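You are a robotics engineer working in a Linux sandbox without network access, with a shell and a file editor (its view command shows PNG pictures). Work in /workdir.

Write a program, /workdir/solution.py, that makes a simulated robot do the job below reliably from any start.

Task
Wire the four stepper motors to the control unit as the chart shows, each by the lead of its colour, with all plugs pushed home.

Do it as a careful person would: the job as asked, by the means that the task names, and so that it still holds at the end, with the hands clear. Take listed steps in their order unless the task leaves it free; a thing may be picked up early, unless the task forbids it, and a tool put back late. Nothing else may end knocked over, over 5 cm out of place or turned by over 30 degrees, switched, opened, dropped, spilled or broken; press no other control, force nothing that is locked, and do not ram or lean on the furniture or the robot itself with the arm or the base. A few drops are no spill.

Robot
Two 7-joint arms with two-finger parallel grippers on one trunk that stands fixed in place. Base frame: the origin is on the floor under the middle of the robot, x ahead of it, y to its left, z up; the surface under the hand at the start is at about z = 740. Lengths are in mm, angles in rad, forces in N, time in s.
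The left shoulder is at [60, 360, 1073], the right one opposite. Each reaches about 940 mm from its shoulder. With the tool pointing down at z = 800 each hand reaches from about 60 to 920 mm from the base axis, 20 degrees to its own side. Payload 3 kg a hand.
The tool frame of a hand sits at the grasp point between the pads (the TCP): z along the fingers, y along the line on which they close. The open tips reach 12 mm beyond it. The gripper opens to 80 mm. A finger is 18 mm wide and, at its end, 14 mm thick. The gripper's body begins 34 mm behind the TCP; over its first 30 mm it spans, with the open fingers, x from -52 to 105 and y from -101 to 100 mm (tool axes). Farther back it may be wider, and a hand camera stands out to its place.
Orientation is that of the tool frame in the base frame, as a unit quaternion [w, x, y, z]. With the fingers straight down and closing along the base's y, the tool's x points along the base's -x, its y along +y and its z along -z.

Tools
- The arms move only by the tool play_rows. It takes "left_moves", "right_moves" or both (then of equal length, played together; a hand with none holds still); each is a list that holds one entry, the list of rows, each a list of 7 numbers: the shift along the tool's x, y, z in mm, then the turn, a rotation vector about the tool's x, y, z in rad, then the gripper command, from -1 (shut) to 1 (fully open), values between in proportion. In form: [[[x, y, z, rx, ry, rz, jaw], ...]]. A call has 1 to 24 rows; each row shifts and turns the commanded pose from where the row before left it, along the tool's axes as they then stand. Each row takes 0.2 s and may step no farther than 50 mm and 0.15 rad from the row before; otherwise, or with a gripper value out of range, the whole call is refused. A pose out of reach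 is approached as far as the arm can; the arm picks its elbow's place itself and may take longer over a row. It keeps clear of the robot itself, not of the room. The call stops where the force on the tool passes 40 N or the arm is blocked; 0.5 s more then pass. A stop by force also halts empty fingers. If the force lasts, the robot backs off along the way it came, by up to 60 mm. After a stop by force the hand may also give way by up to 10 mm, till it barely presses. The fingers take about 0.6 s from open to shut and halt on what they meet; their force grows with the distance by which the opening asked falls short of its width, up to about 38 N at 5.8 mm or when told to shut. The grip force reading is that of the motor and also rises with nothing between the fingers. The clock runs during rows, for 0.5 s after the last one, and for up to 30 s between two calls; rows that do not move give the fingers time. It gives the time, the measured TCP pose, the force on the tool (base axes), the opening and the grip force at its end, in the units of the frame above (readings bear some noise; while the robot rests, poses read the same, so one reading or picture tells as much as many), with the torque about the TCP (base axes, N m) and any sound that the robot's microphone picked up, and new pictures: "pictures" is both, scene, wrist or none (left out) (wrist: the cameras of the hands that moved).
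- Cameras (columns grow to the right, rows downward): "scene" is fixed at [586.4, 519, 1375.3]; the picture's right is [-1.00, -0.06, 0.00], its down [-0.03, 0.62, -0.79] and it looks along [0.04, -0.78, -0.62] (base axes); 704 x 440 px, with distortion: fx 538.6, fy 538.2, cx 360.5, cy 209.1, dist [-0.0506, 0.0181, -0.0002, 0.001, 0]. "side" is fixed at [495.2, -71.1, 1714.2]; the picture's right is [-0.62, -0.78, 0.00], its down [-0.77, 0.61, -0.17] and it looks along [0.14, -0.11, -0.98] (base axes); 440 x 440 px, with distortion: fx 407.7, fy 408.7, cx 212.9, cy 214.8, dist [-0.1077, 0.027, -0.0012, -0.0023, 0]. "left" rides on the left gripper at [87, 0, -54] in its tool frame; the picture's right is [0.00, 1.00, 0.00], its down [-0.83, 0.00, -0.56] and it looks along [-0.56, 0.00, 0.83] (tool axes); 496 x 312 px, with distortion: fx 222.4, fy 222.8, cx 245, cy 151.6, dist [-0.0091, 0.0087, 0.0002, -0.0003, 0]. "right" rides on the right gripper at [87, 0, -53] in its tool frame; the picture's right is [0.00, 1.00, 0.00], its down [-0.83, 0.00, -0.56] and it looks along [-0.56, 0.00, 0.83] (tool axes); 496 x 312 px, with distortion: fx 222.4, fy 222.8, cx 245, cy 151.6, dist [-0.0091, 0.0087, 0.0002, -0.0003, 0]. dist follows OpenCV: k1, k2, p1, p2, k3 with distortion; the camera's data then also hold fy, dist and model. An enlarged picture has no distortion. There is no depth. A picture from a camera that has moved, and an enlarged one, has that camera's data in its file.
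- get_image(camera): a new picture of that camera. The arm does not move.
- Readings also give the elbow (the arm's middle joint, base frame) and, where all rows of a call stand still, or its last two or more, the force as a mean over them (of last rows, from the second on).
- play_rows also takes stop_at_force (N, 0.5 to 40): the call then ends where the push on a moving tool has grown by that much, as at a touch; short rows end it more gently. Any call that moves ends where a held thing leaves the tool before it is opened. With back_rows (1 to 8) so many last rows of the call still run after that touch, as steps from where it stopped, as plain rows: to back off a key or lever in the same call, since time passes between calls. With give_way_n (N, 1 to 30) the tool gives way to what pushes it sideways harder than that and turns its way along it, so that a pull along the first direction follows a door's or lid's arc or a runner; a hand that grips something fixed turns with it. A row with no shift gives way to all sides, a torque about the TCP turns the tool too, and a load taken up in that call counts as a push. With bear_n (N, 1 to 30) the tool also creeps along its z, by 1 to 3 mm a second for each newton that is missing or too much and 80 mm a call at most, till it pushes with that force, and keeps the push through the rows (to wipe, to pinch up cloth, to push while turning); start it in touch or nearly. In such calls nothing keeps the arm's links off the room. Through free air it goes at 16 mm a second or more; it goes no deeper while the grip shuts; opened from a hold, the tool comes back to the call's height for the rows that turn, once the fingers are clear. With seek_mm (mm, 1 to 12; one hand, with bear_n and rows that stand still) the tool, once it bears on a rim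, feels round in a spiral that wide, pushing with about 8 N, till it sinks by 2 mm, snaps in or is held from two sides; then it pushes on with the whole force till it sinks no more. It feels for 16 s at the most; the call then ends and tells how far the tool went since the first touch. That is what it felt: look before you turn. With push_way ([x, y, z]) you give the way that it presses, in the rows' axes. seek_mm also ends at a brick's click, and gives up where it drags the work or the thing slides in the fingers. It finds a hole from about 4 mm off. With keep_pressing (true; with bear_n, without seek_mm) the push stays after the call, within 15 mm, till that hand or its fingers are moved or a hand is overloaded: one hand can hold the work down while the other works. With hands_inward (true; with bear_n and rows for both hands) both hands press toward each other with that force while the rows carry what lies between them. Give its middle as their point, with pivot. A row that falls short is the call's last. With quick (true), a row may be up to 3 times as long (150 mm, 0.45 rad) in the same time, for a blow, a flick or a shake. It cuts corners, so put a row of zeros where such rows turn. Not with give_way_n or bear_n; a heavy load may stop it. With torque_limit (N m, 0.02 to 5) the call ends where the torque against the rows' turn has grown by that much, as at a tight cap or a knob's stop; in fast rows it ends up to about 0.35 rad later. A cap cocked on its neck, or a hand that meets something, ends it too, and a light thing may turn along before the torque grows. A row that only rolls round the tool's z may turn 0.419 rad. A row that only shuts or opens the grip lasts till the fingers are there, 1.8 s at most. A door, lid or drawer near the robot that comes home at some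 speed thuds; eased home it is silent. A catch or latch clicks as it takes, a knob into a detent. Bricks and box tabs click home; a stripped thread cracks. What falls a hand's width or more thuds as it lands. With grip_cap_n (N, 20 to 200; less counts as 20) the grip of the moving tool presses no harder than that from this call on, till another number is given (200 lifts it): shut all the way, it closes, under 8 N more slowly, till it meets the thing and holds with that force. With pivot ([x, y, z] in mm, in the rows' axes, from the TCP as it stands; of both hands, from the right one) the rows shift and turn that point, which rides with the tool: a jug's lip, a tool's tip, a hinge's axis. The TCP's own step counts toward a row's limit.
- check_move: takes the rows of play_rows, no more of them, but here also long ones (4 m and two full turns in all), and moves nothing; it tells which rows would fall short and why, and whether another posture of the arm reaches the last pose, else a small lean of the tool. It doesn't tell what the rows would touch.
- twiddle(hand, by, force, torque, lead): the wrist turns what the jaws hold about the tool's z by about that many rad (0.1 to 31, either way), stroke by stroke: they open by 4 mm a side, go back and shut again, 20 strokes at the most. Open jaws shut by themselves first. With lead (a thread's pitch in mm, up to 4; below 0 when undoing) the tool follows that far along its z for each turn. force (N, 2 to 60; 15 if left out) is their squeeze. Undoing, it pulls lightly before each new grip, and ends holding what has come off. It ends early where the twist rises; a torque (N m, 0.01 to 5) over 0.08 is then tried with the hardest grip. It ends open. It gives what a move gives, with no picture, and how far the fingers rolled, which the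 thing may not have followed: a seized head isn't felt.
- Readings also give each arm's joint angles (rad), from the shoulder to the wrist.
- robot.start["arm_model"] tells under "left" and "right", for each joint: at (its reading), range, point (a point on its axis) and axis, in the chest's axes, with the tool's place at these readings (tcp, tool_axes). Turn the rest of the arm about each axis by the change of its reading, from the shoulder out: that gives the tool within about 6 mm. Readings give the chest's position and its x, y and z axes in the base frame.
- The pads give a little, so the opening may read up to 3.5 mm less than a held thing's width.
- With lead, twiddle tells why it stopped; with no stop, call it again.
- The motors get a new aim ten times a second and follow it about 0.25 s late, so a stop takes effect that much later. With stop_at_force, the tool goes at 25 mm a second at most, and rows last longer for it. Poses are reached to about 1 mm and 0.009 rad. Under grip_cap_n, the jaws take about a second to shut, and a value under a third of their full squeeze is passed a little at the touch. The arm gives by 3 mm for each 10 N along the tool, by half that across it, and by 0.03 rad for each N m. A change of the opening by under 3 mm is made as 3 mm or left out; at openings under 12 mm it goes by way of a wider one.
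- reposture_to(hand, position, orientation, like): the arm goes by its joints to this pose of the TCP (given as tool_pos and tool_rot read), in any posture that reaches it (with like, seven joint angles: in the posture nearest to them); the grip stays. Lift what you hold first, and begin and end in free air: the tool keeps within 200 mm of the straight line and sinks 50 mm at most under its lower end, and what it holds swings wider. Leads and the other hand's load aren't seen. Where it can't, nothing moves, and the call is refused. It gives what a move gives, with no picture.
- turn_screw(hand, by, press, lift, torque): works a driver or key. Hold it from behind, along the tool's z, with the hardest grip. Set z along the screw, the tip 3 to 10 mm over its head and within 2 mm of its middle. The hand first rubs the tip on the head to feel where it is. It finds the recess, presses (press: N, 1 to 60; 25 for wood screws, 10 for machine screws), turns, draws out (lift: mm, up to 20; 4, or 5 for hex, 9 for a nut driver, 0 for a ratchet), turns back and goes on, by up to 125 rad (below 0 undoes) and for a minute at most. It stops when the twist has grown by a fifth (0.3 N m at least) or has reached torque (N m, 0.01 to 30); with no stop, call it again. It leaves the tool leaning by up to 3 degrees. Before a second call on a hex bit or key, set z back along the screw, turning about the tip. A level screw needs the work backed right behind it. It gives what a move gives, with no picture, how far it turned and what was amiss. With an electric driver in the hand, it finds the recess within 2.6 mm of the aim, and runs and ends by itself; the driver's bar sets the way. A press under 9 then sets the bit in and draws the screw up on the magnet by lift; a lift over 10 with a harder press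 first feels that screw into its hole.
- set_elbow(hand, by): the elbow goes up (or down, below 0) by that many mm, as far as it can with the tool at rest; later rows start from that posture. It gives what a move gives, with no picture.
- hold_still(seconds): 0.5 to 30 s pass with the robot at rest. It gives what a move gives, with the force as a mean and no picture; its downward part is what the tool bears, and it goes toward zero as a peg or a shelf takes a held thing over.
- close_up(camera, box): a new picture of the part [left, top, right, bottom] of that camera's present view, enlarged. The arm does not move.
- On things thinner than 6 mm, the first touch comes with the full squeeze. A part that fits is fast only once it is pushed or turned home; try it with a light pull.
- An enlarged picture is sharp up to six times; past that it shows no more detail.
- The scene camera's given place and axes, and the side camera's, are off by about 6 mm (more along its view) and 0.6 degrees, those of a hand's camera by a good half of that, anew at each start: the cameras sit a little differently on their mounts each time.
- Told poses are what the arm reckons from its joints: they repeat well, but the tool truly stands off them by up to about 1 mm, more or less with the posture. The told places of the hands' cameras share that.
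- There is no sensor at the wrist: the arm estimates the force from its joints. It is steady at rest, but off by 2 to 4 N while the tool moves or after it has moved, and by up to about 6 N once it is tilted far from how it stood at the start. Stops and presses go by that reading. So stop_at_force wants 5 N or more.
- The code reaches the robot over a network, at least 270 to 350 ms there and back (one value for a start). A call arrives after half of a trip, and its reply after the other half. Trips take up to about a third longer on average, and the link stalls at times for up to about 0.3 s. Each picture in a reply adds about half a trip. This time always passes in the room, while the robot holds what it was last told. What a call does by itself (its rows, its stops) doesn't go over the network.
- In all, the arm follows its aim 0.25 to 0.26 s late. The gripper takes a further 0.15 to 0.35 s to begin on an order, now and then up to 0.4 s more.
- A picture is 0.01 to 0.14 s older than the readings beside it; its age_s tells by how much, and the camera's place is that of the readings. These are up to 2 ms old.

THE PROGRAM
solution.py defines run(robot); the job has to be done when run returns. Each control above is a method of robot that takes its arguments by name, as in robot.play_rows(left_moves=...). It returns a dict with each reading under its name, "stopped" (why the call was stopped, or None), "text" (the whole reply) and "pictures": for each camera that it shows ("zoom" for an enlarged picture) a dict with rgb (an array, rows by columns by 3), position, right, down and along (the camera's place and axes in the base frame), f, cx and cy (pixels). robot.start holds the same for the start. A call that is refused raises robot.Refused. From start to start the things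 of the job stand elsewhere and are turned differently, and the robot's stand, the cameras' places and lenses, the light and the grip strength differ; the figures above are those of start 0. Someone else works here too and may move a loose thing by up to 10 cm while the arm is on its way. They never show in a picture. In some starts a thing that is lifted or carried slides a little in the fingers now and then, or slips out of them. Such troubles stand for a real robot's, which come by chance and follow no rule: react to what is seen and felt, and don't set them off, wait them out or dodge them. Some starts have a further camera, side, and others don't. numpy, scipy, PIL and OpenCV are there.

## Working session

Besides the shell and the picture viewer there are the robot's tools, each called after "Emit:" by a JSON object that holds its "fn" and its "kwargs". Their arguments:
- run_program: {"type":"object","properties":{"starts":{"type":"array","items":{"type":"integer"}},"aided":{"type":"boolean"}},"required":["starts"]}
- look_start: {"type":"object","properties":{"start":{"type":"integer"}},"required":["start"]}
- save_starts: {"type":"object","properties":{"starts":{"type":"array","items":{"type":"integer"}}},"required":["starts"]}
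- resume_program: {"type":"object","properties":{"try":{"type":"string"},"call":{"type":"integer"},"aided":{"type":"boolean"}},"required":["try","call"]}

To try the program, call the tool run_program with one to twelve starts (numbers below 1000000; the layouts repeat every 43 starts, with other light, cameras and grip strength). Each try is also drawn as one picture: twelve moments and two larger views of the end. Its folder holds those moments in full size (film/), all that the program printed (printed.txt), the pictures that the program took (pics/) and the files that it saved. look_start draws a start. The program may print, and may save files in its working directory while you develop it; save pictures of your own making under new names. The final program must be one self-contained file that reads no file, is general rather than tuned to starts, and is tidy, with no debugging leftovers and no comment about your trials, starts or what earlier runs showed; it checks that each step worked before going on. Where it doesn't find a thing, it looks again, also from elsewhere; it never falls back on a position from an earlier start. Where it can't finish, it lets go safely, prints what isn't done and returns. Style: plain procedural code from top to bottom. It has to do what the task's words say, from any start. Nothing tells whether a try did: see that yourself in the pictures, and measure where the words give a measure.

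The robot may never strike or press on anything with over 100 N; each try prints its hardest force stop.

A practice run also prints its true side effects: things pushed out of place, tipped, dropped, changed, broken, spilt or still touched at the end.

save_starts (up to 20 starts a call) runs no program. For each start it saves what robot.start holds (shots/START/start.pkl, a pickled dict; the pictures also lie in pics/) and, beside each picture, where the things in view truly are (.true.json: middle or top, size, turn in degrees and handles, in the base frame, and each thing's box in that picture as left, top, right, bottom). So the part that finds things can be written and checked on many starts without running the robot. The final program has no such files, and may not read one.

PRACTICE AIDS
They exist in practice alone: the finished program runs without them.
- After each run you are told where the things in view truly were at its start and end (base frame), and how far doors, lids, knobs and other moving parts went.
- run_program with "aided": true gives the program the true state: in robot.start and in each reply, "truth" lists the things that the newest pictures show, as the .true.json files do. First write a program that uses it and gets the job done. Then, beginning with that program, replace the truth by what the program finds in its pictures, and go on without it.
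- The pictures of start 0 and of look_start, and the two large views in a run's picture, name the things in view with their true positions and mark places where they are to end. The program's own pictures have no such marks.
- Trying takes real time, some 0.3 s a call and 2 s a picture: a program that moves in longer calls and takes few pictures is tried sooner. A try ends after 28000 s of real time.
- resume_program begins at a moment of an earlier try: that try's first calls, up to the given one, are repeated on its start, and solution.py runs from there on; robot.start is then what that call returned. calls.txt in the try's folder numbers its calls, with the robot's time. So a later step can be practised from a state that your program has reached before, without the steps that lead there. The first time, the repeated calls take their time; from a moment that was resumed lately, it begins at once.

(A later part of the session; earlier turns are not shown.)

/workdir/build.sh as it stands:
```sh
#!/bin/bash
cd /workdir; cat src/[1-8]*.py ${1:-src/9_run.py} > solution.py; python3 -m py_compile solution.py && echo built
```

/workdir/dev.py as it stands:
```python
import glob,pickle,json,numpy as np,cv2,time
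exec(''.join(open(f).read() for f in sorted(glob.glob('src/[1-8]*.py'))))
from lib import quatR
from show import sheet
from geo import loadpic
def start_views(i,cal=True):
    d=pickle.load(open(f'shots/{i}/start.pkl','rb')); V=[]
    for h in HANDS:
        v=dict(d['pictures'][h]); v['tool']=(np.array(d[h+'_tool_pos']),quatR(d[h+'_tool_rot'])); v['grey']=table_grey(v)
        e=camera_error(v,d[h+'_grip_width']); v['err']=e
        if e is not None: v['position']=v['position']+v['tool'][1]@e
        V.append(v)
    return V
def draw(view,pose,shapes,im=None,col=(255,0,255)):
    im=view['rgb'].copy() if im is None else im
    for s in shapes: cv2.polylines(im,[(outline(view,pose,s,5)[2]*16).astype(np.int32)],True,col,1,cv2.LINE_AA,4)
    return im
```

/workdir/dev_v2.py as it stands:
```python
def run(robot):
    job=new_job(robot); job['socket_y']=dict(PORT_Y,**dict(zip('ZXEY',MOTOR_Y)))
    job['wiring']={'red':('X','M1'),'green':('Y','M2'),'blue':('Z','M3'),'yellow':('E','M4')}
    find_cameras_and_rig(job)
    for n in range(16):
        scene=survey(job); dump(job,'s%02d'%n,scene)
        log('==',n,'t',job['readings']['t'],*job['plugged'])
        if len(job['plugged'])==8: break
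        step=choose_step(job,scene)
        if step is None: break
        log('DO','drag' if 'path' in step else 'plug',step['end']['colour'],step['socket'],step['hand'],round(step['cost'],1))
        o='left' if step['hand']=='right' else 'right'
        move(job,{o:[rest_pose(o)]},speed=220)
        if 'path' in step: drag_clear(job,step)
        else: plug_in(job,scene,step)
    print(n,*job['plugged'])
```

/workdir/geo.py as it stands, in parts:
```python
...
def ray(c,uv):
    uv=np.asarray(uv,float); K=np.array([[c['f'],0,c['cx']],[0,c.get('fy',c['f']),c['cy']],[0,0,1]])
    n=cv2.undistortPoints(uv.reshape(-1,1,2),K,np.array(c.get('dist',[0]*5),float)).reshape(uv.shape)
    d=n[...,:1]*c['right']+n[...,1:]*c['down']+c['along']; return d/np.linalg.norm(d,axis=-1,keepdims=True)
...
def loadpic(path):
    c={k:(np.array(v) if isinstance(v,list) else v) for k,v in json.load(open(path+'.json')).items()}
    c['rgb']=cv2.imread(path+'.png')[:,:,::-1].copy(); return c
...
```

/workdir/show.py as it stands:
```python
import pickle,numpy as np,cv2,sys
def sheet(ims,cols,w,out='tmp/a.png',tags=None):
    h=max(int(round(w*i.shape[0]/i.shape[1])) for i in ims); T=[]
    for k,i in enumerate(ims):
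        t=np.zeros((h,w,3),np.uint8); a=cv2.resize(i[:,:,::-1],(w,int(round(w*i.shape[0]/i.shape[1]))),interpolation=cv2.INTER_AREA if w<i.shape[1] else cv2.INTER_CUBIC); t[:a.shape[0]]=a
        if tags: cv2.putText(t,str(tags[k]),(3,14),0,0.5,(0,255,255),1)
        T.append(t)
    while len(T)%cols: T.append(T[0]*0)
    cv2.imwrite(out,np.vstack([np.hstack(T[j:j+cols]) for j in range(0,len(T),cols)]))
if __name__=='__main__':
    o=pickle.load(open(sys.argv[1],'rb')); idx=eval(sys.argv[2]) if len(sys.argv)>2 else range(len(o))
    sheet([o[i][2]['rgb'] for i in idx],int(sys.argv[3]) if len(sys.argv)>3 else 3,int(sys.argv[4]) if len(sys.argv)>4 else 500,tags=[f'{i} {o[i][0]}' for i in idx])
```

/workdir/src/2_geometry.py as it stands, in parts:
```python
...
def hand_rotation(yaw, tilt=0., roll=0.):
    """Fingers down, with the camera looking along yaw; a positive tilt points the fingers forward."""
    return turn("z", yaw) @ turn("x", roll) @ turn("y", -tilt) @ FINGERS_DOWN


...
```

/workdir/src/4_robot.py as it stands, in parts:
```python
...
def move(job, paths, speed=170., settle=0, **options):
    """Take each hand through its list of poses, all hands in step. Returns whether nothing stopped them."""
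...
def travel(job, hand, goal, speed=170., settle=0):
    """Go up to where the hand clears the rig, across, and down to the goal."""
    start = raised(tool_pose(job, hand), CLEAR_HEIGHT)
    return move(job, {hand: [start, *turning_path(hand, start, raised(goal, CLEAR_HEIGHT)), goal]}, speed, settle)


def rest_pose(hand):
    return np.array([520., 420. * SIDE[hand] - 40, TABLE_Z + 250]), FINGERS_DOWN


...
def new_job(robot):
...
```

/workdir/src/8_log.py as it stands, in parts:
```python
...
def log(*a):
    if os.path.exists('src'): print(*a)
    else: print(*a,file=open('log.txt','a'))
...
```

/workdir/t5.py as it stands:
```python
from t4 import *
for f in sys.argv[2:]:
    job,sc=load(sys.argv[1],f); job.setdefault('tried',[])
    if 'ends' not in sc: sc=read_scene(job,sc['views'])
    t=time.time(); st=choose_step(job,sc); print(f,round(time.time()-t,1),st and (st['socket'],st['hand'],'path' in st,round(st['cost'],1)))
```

Emit:
{"fn": "run_program", "kwargs": {"starts": [1,2,8,10,13,20]}}

```text
start 1: the program ran to its end; ended at 623 s after 274 calls; force stops 2, the hardest at 40 N; side effects: flush door leaf is still touched; pressed on flush door leaf with the arm or base; pressed on flush door with the arm or base; picture: runs/009_start1/film.png
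truly, at the start (base frame, mm): red lead middle [627.0, 118.0, 742.0]; red plug middle [591.0, 6.0, 746.0], turned 174.0 degrees; red plug middle [637.0, 1.0, 746.0], turned 174.0 degrees; green lead middle [703.0, -231.0, 742.0]; green plug middle [703.0, -113.0, 746.0], turned -11.0 degrees; green plug middle [748.0, -122.0, 746.0], turned -11.0 degrees; blue lead middle [736.0, 114.0, 742.0]; blue plug middle [699.0, 2.0, 746.0], turned 173.0 degrees; blue plug middle [745.0, -4.0, 746.0], turned 173.0 degrees; yellow lead middle [616.0, -246.0, 742.0]; yellow plug middle [583.0, -133.0, 746.0], turned 5.0 degrees; yellow plug middle [629.0, -129.0, 746.0], turned 5.0 degrees; levelling nut middle [641.0, 298.0, 747.0], turned 0.0 degrees; levelling nut middle [641.0, 373.0, 747.0], turned 0.0 degrees; levelling nut middle [713.0, 310.0, 747.0], turned 0.0 degrees; levelling nut middle [713.0, 385.0, 747.0], turned 0.0 degrees
truly, at the end (base frame, mm): red lead middle [627.0, 118.0, 742.0]; red plug middle [591.0, 6.0, 746.0], turned 174.0 degrees; red plug middle [637.0, 1.0, 746.0], turned 174.0 degrees; green lead middle [573.0, -175.0, 743.0]; green plug middle [688.0, -122.0, 747.0], turned -74.0 degrees; green plug middle [676.0, -158.0, 747.0], turned -60.0 degrees; blue lead middle [736.0, 114.0, 742.0]; blue plug middle [699.0, 2.0, 746.0], turned 173.0 degrees; blue plug middle [745.0, -4.0, 746.0], turned 173.0 degrees; yellow lead middle [596.0, -209.0, 742.0]; yellow plug middle [582.0, -90.0, 746.0], turned -6.0 degrees; yellow plug middle [625.0, -97.0, 746.0], turned -2.0 degrees; levelling nut middle [641.0, 298.0, 747.0], turned 0.0 degrees; levelling nut middle [713.0, 310.0, 747.0], turned 0.0 degrees; linear bearing middle [789.0,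 315.0, 751.0], turned -90.0 degrees; linear bearing middle [831.0, 315.0, 751.0], turned -90.0 degrees
15

start 2: the program ran to its end; ended at 758 s after 355 calls; force stops 0; side effects: none; picture: runs/009_start2/film.png
truly, at the start (base frame, mm): red lead middle [574.0, 160.0, 742.0]; red plug middle [582.0, 43.0, 746.0], turned -165.0 degrees; red plug middle [627.0, 55.0, 746.0], turned -165.0 degrees; green lead middle [749.0, -269.0, 742.0]; green plug middle [705.0, -161.0, 746.0], turned 15.0 degrees; green plug middle [750.0, -149.0, 746.0], turned 15.0 degrees; blue lead middle [721.0, 60.0, 742.0]; blue plug middle [690.0, -53.0, 746.0], turned 176.0 degrees; blue plug middle [736.0, -57.0, 746.0], turned 176.0 degrees; yellow lead middle [649.0, -191.0, 742.0]; yellow plug middle [587.0, -90.0, 746.0], turned 21.0 degrees; yellow plug middle [630.0, -74.0, 746.0], turned 21.0 degrees; levelling nut middle [641.0, 298.0, 747.0], turned 0.0 degrees; levelling nut middle [641.0, 373.0, 747.0], turned 0.0 degrees; levelling nut middle [713.0, 310.0, 747.0], turned 0.0 degrees; levelling nut middle [713.0, 385.0, 747.0], turned 0.0 degrees
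truly, at the end (base frame, mm): red lead middle [682.0, 206.0, 751.0]; red plug middle [651.0, 114.0, 746.0], turned -171.0 degrees; red plug middle [772.0, 120.0, 780.0], turned -90.0 degrees; green lead middle [675.0, -130.0, 761.0]; green plug middle [772.0, -8.0, 780.0], turned -90.0 degrees; green plug middle [772.0, -250.0, 780.0], turned -91.0 degrees; blue lead middle [626.0, 142.0, 742.0]; blue plug middle [638.0, 35.0, 746.0], turned 180.0 degrees; blue plug middle [659.0, 25.0, 746.0], turned -166.0 degrees; yellow lead middle [659.0, -140.0, 761.0]; yellow plug middle [772.0, -96.0, 780.0], turned -90.0 degrees; yellow plug middle [772.0, -180.0, 780.0], turned -90.0 degrees; linear bearing middle [789.0, 315.0, 751.0], turned -90.0 degrees; levelling nut middle [713.0, 310.0, 747.0], turned 0.0 degrees; linear bearing middle [831.0, 315.0, 751.0], turned -90.0 degrees; bearing rack middle [810.0, 345.0, 743.0], turned -90.0 degrees
15 Y M2 E M4 X

start 8: the program ran to its end; ended at 579 s after 281 calls; force stops 2, the hardest at 47 N; side effects: flush door leaf is still touched; pressed on flush door with the arm or base; picture: runs/009_start8/film.png
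truly, at the start (base frame, mm): red lead middle [597.0, 194.0, 742.0]; red plug middle [608.0, 77.0, 746.0], turned -163.0 degrees; red plug middle [652.0, 90.0, 746.0], turned -163.0 degrees; green lead middle [700.0, -209.0, 742.0]; green plug middle [702.0, -91.0, 746.0], turned -12.0 degrees; green plug middle [747.0, -100.0, 746.0], turned -12.0 degrees; blue lead middle [720.0, 176.0, 742.0]; blue plug middle [698.0, 60.0, 746.0], turned -179.0 degrees; blue plug middle [744.0, 60.0, 746.0], turned -179.0 degrees; yellow lead middle [582.0, -234.0, 742.0]; yellow plug middle [614.0, -121.0, 746.0], turned -27.0 degrees; yellow plug middle [655.0, -141.0, 746.0], turned -27.0 degrees; levelling nut middle [641.0, 298.0, 747.0], turned 0.0 degrees; levelling nut middle [713.0, 310.0, 747.0], turned 0.0 degrees; levelling nut middle [641.0, 373.0, 747.0], turned 0.0 degrees; linear bearing middle [789.0, 315.0, 751.0], turned -90.0 degrees
truly, at the end (base frame, mm): red lead middle [591.0, 158.0, 742.0]; red plug middle [606.0, 40.0, 746.0], turned -160.0 degrees; red plug middle [634.0, 54.0, 746.0], turned -168.0 degrees; green lead middle [579.0, -125.0, 745.0]; green plug middle [701.0, -94.0, 747.0], turned -74.0 degrees; green plug middle [683.0, -129.0, 747.0], turned -74.0 degrees; blue lead middle [565.0, 57.0, 743.0]; blue plug middle [686.0, 82.0, 748.0], turned -80.0 degrees; blue plug middle [663.0, 96.0, 747.0], turned -82.0 degrees; yellow lead middle [579.0, -201.0, 742.0]; yellow plug middle [602.0, -87.0, 746.0], turned -21.0 degrees; yellow plug middle [621.0, -94.0, 746.0], turned -13.0 degrees; levelling nut middle [641.0, 373.0, 747.0], turned 0.0 degrees; levelling nut middle [641.0, 298.0, 747.0], turned 0.0 degrees; levelling nut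 middle [713.0, 385.0, 747.0], turned 0.0 degrees; levelling nut middle [713.0, 310.0, 747.0], turned 0.0 degrees
15

start 10: the program ran to its end; ended at 620 s after 290 calls; force stops 0; side effects: pressed on flush door leaf with the arm or base; picture: runs/009_start10/film.png
truly, at the start (base frame, mm): red lead middle [599.0, 52.0, 742.0]; red plug middle [610.0, -65.0, 746.0], turned -163.0 degrees; red plug middle [654.0, -52.0, 746.0], turned -163.0 degrees; green lead middle [747.0, -281.0, 742.0]; green plug middle [710.0, -168.0, 746.0], turned 7.0 degrees; green plug middle [756.0, -163.0, 746.0], turned 7.0 degrees; blue lead middle [722.0, 57.0, 742.0]; blue plug middle [704.0, -59.0, 746.0], turned -178.0 degrees; blue plug middle [750.0, -57.0, 746.0], turned -178.0 degrees; yellow lead middle [643.0, -308.0, 742.0]; yellow plug middle [599.0, -199.0, 746.0], turned 11.0 degrees; yellow plug middle [645.0, -190.0, 746.0], turned 10.0 degrees; levelling nut middle [641.0, 248.0, 747.0], turned 0.0 degrees; levelling nut middle [713.0, 260.0, 747.0], turned 0.0 degrees; levelling nut middle [641.0, 323.0, 747.0], turned 0.0 degrees; levelling nut middle [713.0, 335.0, 747.0], turned 0.0 degrees
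truly, at the end (base frame, mm): red lead middle [594.0, 44.0, 742.0]; red plug middle [612.0, -67.0, 746.0], turned -154.0 degrees; red plug middle [635.0, -67.0, 746.0], turned -175.0 degrees; green lead middle [574.0, -186.0, 746.0]; green plug middle [703.0, -181.0, 748.0], turned -102.0 degrees; green plug middle [669.0, -229.0, 747.0], turned -85.0 degrees; blue lead middle [578.0, -29.0, 744.0]; blue plug middle [698.0, -44.0, 748.0], turned -92.0 degrees; blue plug middle [686.0, -26.0, 747.0], turned -100.0 degrees; yellow lead middle [629.0, -271.0, 742.0]; yellow plug middle [586.0, -171.0, 746.0], turned 5.0 degrees; yellow plug middle [626.0, -145.0, 746.0], turned 7.0 degrees; levelling nut middle [641.0, 323.0, 747.0], turned 0.0 degrees; levelling nut middle [641.0, 248.0, 747.0], turned 0.0 degrees; levelling nut middle [713.0, 335.0, 747.0], turned 0.0 degrees; levelling nut middle [713.0, 260.0, 747.0], turned 0.0 degrees
15

start 13: the program ran to its end; ended at 718 s after 360 calls; force stops 0; side effects: none; picture: runs/009_start13/film.png
truly, at the start (base frame, mm): red lead middle [629.0, 124.0, 742.0]; red plug middle [618.0, 7.0, 746.0], turned -174.0 degrees; red plug middle [663.0, 12.0, 746.0], turned -174.0 degrees; green lead middle [703.0, -177.0, 743.0]; green plug middle [707.0, -61.0, 746.0], turned -14.0 degrees; green plug middle [753.0, -69.0, 746.0], turned -12.0 degrees; blue lead middle [712.0, 139.0, 742.0]; blue plug middle [709.0, 21.0, 746.0], turned -170.0 degrees; blue plug middle [754.0, 29.0, 746.0], turned -170.0 degrees; yellow lead middle [649.0, -233.0, 743.0]; yellow plug middle [599.0, -121.0, 746.0], turned 17.0 degrees; yellow plug middle [639.0, -124.0, 746.0], turned 22.0 degrees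; levelling nut middle [641.0, 298.0, 747.0], turned 0.0 degrees; levelling nut middle [641.0, 373.0, 747.0], turned 0.0 degrees; levelling nut middle [713.0, 310.0, 747.0], turned 0.0 degrees; levelling nut middle [713.0, 385.0, 747.0], turned 0.0 degrees
truly, at the end (base frame, mm): red lead middle [570.0, 56.0, 742.0]; red plug middle [601.0, -59.0, 746.0], turned -160.0 degrees; red plug middle [615.0, -47.0, 746.0], turned -164.0 degrees; green lead middle [674.0, -134.0, 761.0]; green plug middle [772.0, -9.0, 780.0], turned -87.0 degrees; green plug middle [772.0, -250.0, 780.0], turned -91.0 degrees; blue lead middle [675.0, 69.0, 759.0]; blue plug middle [772.0, -52.0, 780.0], turned -90.0 degrees; blue plug middle [772.0, 190.0, 780.0], turned -90.0 degrees; yellow lead middle [666.0, -140.0, 761.0]; yellow plug middle [772.0, -180.0, 780.0], turned -90.0 degrees; yellow plug middle [772.0, -96.0, 780.0], turned -90.0 degrees; levelling nut middle [641.0, 373.0, 747.0], turned 0.0 degrees; levelling nut middle [641.0, 298.0, 747.0], turned 0.0 degrees; levelling nut middle [713.0, 385.0, 747.0], turned 0.0 degrees; levelling nut middle [713.0, 310.0, 747.0], turned 0.0 degrees
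15 Z M3 Y M2 E M4

start 20: the program ran to its end; ended at 522 s after 271 calls; force stops 2, the hardest at 40 N; side effects: flush door leaf is still touched; pressed on flush door leaf with the arm or base; pressed on flush door with the arm or base; picture: runs/009_start20/film.png
truly, at the start (base frame, mm): red lead middle [603.0, 127.0, 742.0]; red plug middle [607.0, 9.0, 746.0], turned -166.0 degrees; red plug middle [652.0, 20.0, 746.0], turned -166.0 degrees; green lead middle [729.0, -176.0, 742.0]; green plug middle [705.0, -61.0, 746.0], turned 1.0 degrees; green plug middle [751.0, -60.0, 746.0], turned 1.0 degrees; blue lead middle [732.0, 127.0, 742.0]; blue plug middle [697.0, 15.0, 746.0], turned 174.0 degrees; blue plug middle [743.0, 10.0, 746.0], turned 174.0 degrees; yellow lead middle [628.0, -210.0, 742.0]; yellow plug middle [615.0, -93.0, 746.0], turned -5.0 degrees; yellow plug middle [661.0, -97.0, 746.0], turned -5.0 degrees; levelling nut middle [641.0, 298.0, 747.0], turned 0.0 degrees; levelling nut middle [713.0, 310.0, 747.0], turned 0.0 degrees; linear bearing middle [789.0, 315.0, 751.0], turned -90.0 degrees; levelling nut middle [641.0, 373.0, 747.0], turned 0.0 degrees
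truly, at the end (base frame, mm): red lead middle [603.0, 89.0, 742.0]; red plug middle [606.0, -19.0, 746.0], turned -166.0 degrees; red plug middle [636.0, -30.0, 746.0], turned -171.0 degrees; green lead middle [565.0, -112.0, 742.0]; green plug middle [683.0, -105.0, 748.0], turned -85.0 degrees; green plug middle [676.0, -123.0, 748.0], turned -91.0 degrees; blue lead middle [675.0, 70.0, 761.0]; blue plug middle [772.0, -52.0, 780.0], turned -90.0 degrees; blue plug middle [772.0, 190.0, 780.0], turned -90.0 degrees; yellow lead middle [621.0, -203.0, 742.0]; yellow plug middle [615.0, -92.0, 746.0], turned -9.0 degrees; yellow plug middle [638.0, -84.0, 746.0], turned -4.0 degrees; levelling nut middle [641.0, 298.0, 747.0], turned 0.0 degrees; levelling nut middle [713.0, 310.0, 747.0], turned 0.0 degrees; levelling nut middle [641.0, 373.0, 747.0], turned 0.0 degrees; linear bearing middle [789.0, 315.0, 751.0], turned -90.0 degrees
14 Z M3
```

View /workdir/runs/009_start1/film.png

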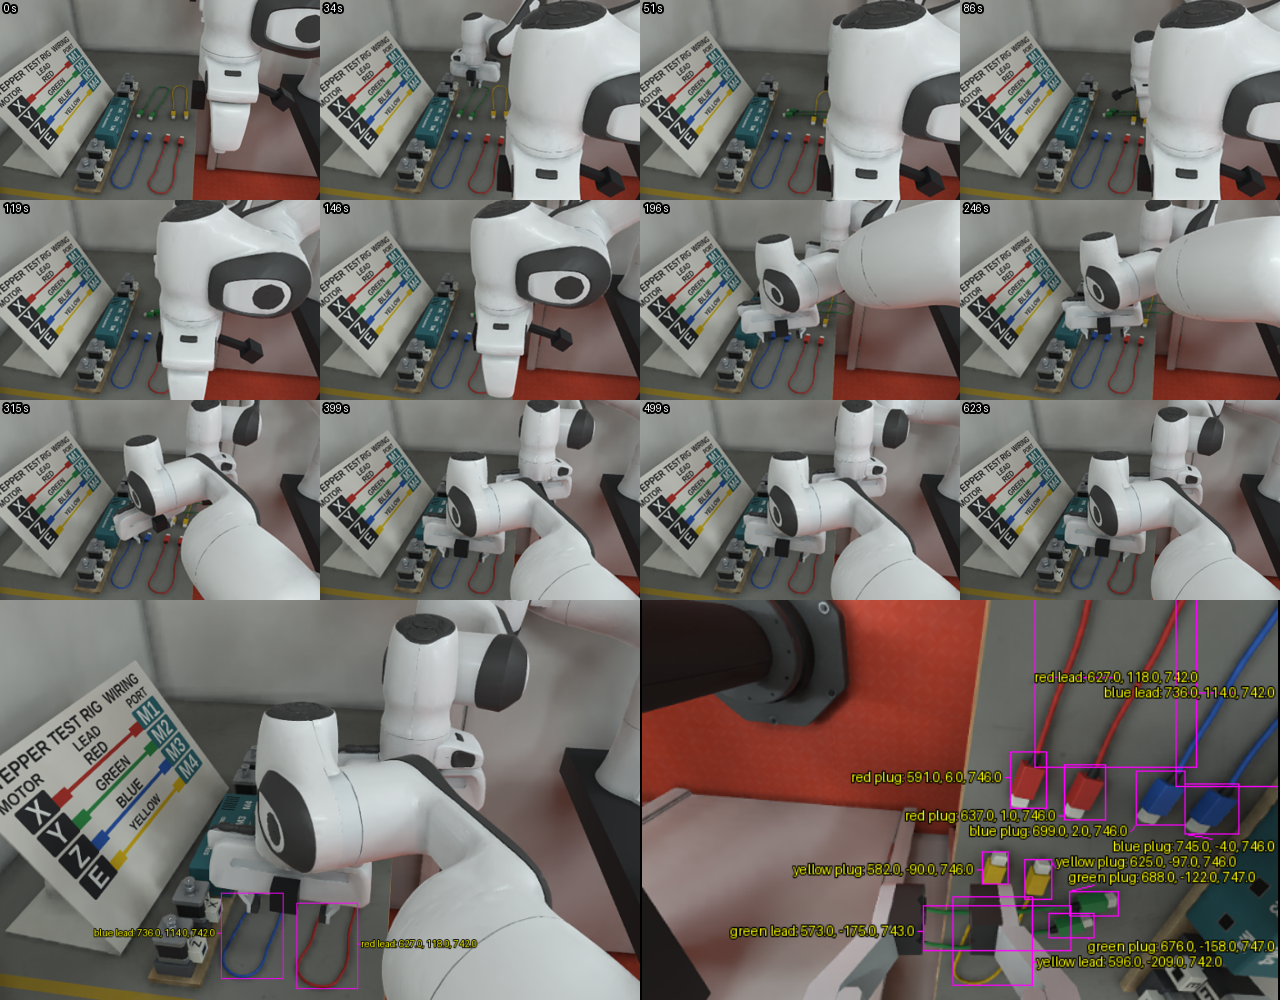

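```bash
cd /workdir; head -60 runs/009_start1/log.txt | cut -c1-150
```

```text
== 0 t 12.8
   grip green Y (-34 -79 6|79 -1 0) 8 inf
   drag green Y (-34 -79 6|79 -1 0) 8 7.5 24 (0, 40, '(-63 -92 6|0 -1 0)')
   grip blue Z (-42 14 6|-98 -0 -1) 8 inf
   drag blue Z (-42 14 6|-98 -0 -1) 8 10.9 30 (0, 20, '(-47 27 6|0 -0 -1)')
DO drag green Y right 20.5
  down [0.5 0.1 0.7] [-0.6  1.2  2.1] 
  pinch 1.8
  dragged 1.8 [-0.1  0.9 -0.2] None
== 1 t 60.6
   grip green Y (-66 -109 7|2 2 4) 8 40.9
   drag green Y (-66 -109 7|2 2 4) 8 2.5 14 (0, 20, '(-86 -109 7|0 2 4)')
   grip blue Z (-42 14 6|-96 2 -1) 8 inf
   drag blue Z (-42 14 6|-96 2 -1) 8 9.7 32 (-15, 40, '(-66 34 6|-15 2 -1)')
DO drag green Y right 15.5
  down [ 0.3 -0.2  0.7] [0.1 0.3 1.1] 
  pinch 1.9
  dragged 1.9 [-0.1  0.5  1.3] None
== 2 t 104.3
   grip green Y (-78 -106 3|10 0 3) 8 13.5
   drag green Y (-78 -106 3|10 0 3) 8 8.4 20 (45, 40, '(-110 -128 3|45 0 3)')
DO drag green Y right 21.4
  down [-0.1 -0.1  1. ] [-0.7 -0.2  2.8] 
  pinch 2.4
  dragged 2.4 [-0.2  0.6  0.3] stopped in row 11 (right hand): the arm was blocked (forearm on something outside); the commanded pose is now the measu
== 3 t 147.9
   grip blue Z (-45 16 8|-94 2 -1) 8 inf
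   drag blue Z (-45 16 8|-94 2 -1) 8 7.6 10 (15, 60, '(-89 16 8|15 2 -1)')
DO drag blue Z left 20.6
  cable not seen
== 4 t 177.7
   grip green Y (-94 -122 6|31 0 0) 8 48.8
   drag green Y (-94 -122 6|31 0 0) 8 4.1 18 (0, 20, '(-113 -129 6|0 0 0)')
   grip green Y (-107 -116 29|25 11 -23) 8 4.6
   grip blue Z (-79 332 15|120 3 -0) 8 50.5
DO plug green Y right 12.6
  see ['0.66 0.60', '0.70 0.24'] (-106 -116 28|26 9 -24)
  grasp 4.7 (-119 -122 38|26 -2 0)
  down [-93.7   6.3  87.1] [1.1 0.2 0.8] stopped in row 3 (right hand): the arm was blocked; the comm
  shut 25.9 0.0
== 5 t 213.6
   grip green Y (-93 -124 2|30 2 1) 8 1.0
DO plug green Y right 9.0
  see ['1.00 1.00', '0.88 0.68'] (-93 -123 5|30 1 -1)
  grasp 0.2 (-106 -131 12|30 -10 0)
  down [-105.8   47.8  112.2] [-0.3  0.5 -0.4] stopped in row 3 (right hand): the arm was blocked; the comm
  shut 21.6 0.0
== 6 t 249.6
   grip green Y (-91 -126 0|28 4 -3) 8 13.5
   drag green Y (-91 -126 0|28 4 -3) 8 9.5 2 (0, 40, '(-130 -132 0|0 4 -3)')
   grip blue Z (-70 280 42|74 0 -9) 8 44.7
   drag blue Z (-70 280 42|74 0 -9) 8 4.4 10 (45, 60, '(-107 234 42|45 0 -9)')
DO drag blue Z left 17.4
  cable not seen
== 7 t 281.4
   grip red X (-147 19 5|-97 -2 -0) 30 0.2
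   grip yellow E (-161 -48 15|92 -6 -7) 30 2.1
DO plug red X left 30.2
  see ['1.00 1.00', '0.95 1.00'] (-149 20 4|-96 -0 1)
  grasp 0.5 (-148 35 12|-96 -11 -0)
```

```bash
cd /workdir && cat > dev_e.py <<'EOF'
def run(robot):
    job=new_job(robot)
    def st(tag,h): r=job['readings']; log(tag,h[0],'t',r['t'],np.round(r[h+'_elbow']),np.round(r[h+'_joint angles'],2),(r['stopped'] or '')[:50])
    def up(h,by=300):
        job['readings']=robot.set_elbow(hand=h,by=by); st(' up',h)
    for h in ('right',):
        move(job,{'left':[rest_pose('left')]}); st('start',h)
        for p,yaw in (((620,-300,940),0),((700,-200,830),0),((700,-200,830),90),((700,-200,830),135),((720,-280,830),180),((560,-150,830),100),((620,-300,940),0),(None,0),((700,-200,830),180),(None,0),((560,-150,830),100),(None,0),((620,-300,940),0),(None,0),((720,-280,830),0),((540,-150,830),-80),(None,0),((770,20,830),0),(None,0)):
            if p is None: up(h); continue
            g=(np.array(p,float),hand_rotation(yaw,11)); travel(job,h,g); st('%s %d'%(p,yaw),h)
    log(job['readings']['text'][-300:])
EOF
./build.sh dev_e.py; python3 - <<'EOF'
from dev import *
for i in (1,0):
    c=loadpic(f'shots/{i}/pics/000_scene'); 
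    from geo import ray
    for uv in ((398,104),(250,98)):
        d=ray(c,np.array(uv,float)); print(i,(c['position']+d*(740-c['position'][2])/d[2]).round())
sheet([loadpic(f'shots/{i}/pics/000_scene')['rgb'] for i in (1,5)],2,704)
EOF
```

```text
built
1 [ 639. -727.  740.]
1 [1020. -716.  740.]
0 [ 561. -725.  740.]
0 [ 945. -738.  740.]
```

Emit:
{"fn": "run_program", "kwargs": {"starts": [0]}}

```text
start 0: the program ran to its end; ended at 55 s after 21 calls; force stops 0; side effects: none; picture: runs/010_start0/film.png
truly, at the start (base frame, mm): red lead middle [635.0, 92.0, 742.0]; red plug middle [627.0, -25.0, 746.0], turned -173.0 degrees; red plug middle [672.0, -20.0, 746.0], turned -173.0 degrees; green lead middle [736.0, -291.0, 742.0]; green plug middle [694.0, -180.0, 746.0], turned 10.0 degrees; green plug middle [740.0, -173.0, 746.0], turned 9.0 degrees; blue lead middle [746.0, 46.0, 742.0]; blue plug middle [709.0, -65.0, 746.0], turned 173.0 degrees; blue plug middle [754.0, -71.0, 746.0], turned 173.0 degrees; yellow lead middle [662.0, -206.0, 742.0]; yellow plug middle [625.0, -96.0, 746.0], turned 13.0 degrees; yellow plug middle [670.0, -86.0, 746.0], turned 13.0 degrees; levelling nut middle [641.0, 198.0, 747.0], turned 0.0 degrees; levelling nut middle [641.0, 273.0, 747.0], turned 0.0 degrees; levelling nut middle [713.0, 210.0, 747.0], turned 0.0 degrees; levelling nut middle [713.0, 285.0, 747.0], turned 0.0 degrees
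truly, at the end (base frame, mm): red lead middle [635.0, 92.0, 742.0]; red plug middle [627.0, -25.0, 746.0], turned -173.0 degrees; red plug middle [672.0, -20.0, 746.0], turned -173.0 degrees; green lead middle [736.0, -291.0, 742.0]; green plug middle [694.0, -180.0, 746.0], turned 10.0 degrees; green plug middle [740.0, -173.0, 746.0], turned 9.0 degrees; blue lead middle [746.0, 46.0, 742.0]; blue plug middle [709.0, -65.0, 746.0], turned 173.0 degrees; blue plug middle [754.0, -71.0, 746.0], turned 173.0 degrees; yellow lead middle [662.0, -206.0, 742.0]; yellow plug middle [625.0, -96.0, 746.0], turned 13.0 degrees; yellow plug middle [670.0, -86.0, 746.0], turned 13.0 degrees; linear bearing middle [789.0, 215.0, 751.0], turned -90.0 degrees; levelling nut middle [713.0, 210.0, 747.0], turned 0.0 degrees; linear bearing middle [831.0, 215.0, 751.0], turned -90.0 degrees; levelling nut middle [641.0, 198.0, 747.0], turned 0.0 degrees
```

```bash
cd /workdir && cat runs/010_start0/log.txt
```

```text
start r t 2.5 [ 117. -364. 1394.] [-0.1  -0.08  0.02  2.26  0.    0.96 -0.08] 
(620, -300, 940) 0 r t 4.7 [ 191. -351. 1372.] [ 0.01  0.16  0.1   2.3  -0.07  0.49  0.16] 
(700, -200, 830) 0 r t 6.9 [ 303. -310. 1285.] [ 0.18  0.61  0.06  1.92 -0.18  0.43  0.39] 
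(700, -200, 830) 90 r t 10.5 [ 327. -402. 1256.] [-0.32  0.75  0.58  1.8  -0.33  0.68 -1.19] 
(700, -200, 830) 135 r t 13.1 [ 341. -416. 1230.] [-0.39  0.87  0.71  1.65 -0.45  0.95 -1.9 ] 
(720, -280, 830) 180 r t 15.8 [ 346. -442. 1208.] [-0.48  0.95  0.77  1.51 -0.65  1.17 -2.68] 
(560, -150, 830) 100 r t 19.2 [ 276. -391. 1316.] [-0.39  0.52  0.71  2.27 -0.33  0.46 -1.21] 
(620, -300, 940) 0 r t 23.2 [ 193. -364. 1371.] [-0.25  0.17  0.35  2.3  -0.14  0.5   0.21] 
 up r t 24.4 [ 193. -364. 1371.] [-0.25  0.17  0.35  2.3  -0.14  0.5   0.21] 
(700, -200, 830) 180 r t 31.7 [ 351. -411. 1213.] [-0.37  0.94  0.77  1.55 -0.62  1.13 -2.57] 
 up r t 33.5 [ 333. -323. 1248.] [ 0.08  0.75  0.18  1.58 -0.1   1.01 -2.85] 
(560, -150, 830) 100 r t 36.9 [ 246. -299. 1334.] [ 0.28  0.39  0.1   2.26  0.34  0.48 -1.68] 
 up r t 38.0 [ 246. -299. 1334.] [ 0.27  0.39  0.1   2.26  0.34  0.48 -1.68] 
(620, -300, 940) 0 r t 42.1 [ 187. -327. 1372.] [ 0.48  0.17 -0.37  2.3   0.08  0.5   0.07] 
 up r t 43.2 [ 187. -327. 1372.] [ 0.48  0.17 -0.37  2.3   0.08  0.5   0.06] 
(720, -280, 830) 0 r t 45.5 [ 302. -284. 1278.] [ 0.39  0.64 -0.26  1.9   0.28  0.44 -0.05] 
(540, -150, 830) -80 r t 49.0 [ 174. -171. 1314.] [ 1.3   0.55 -0.81  2.27  0.37  0.58  1.63] 
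 up r t 50.4 [ 199. -214. 1330.] [ 1.03  0.44 -0.56  2.28  0.07  0.55  1.83] 
(770, 20, 830) 0 r t 53.8 [ 332. -198. 1154.] [ 0.56  1.06 -0.09  1.07 -0.02  0.85  0.54] 
 up r t 54.9 [ 331. -198. 1155.] [ 0.56  1.06 -0.09  1.07 -0.02  0.84  0.54] 
.1
right_grasp_force: 0.1
right_joint angles: [0.562, 1.063, -0.089, 1.073, -0.023, 0.845, 0.541]
right_elbow: [331.1, -198.0, 1154.9]
right hand out of reach, approached as far as the arm can: row 1
chest position: [-0.0, -0.1, 1073.2]
chest axes: [[1.0, 0.0, 0.0], [0.0, 1.0, 0.0], [0.0, 0.0, 1.0]]
```

```bash
cd /workdir; for s in 13 2; do grep -E "^(DO|==)" runs/009_start$s/log.txt | awk '/^DO/{printf "%d:%s-%s-%s(%s) ", n++, $2,$3,$4,$6}'; echo; done; python3 t4.py 009 13:0 13:1 13:2 13:3 13:4 13:5 13:6 13:7 13:8 13:9 13:10 13:11 13:12 13:13 13:14 2:1 2:2 2:3 2:4 2:5 2:6 2:7 2:8 2:10
```

```text
0:drag-blue-Z(20.8) 1:drag-blue-Z(16.4) 2:drag-blue-Z(21.2) 3:drag-blue-Z(21.9) 4:drag-blue-Z(14.2) 5:plug-blue-Z(11.7) 6:plug-blue-M3(2.0) 7:drag-green-Y(22.5) 8:plug-green-Y(8.6) 9:plug-green-M2(1.2) 10:drag-yellow-E(40.1) 11:drag-yellow-E(37.8) 12:plug-yellow-E(30.2) 13:plug-yellow-M4(22.8) 14:drag-red-M1(46.6) 15:drag-red-X(39.0) 
0:drag-blue-Z(21.5) 1:drag-blue-Z(17.3) 2:drag-blue-Z(18.5) 3:drag-blue-Z(14.0) 4:drag-blue-Z(14.9) 5:drag-green-Y(21.9) 6:drag-green-Y(16.5) 7:drag-green-Y(16.3) 8:drag-green-Y(20.2) 9:plug-green-Y(12.5) 10:plug-green-M2(6.1) 11:drag-blue-Z(22.4) 12:drag-yellow-E(36.6) 13:plug-yellow-E(31.9) 14:plug-yellow-M4(22.2) 15:plug-red-X(33.0) 
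```

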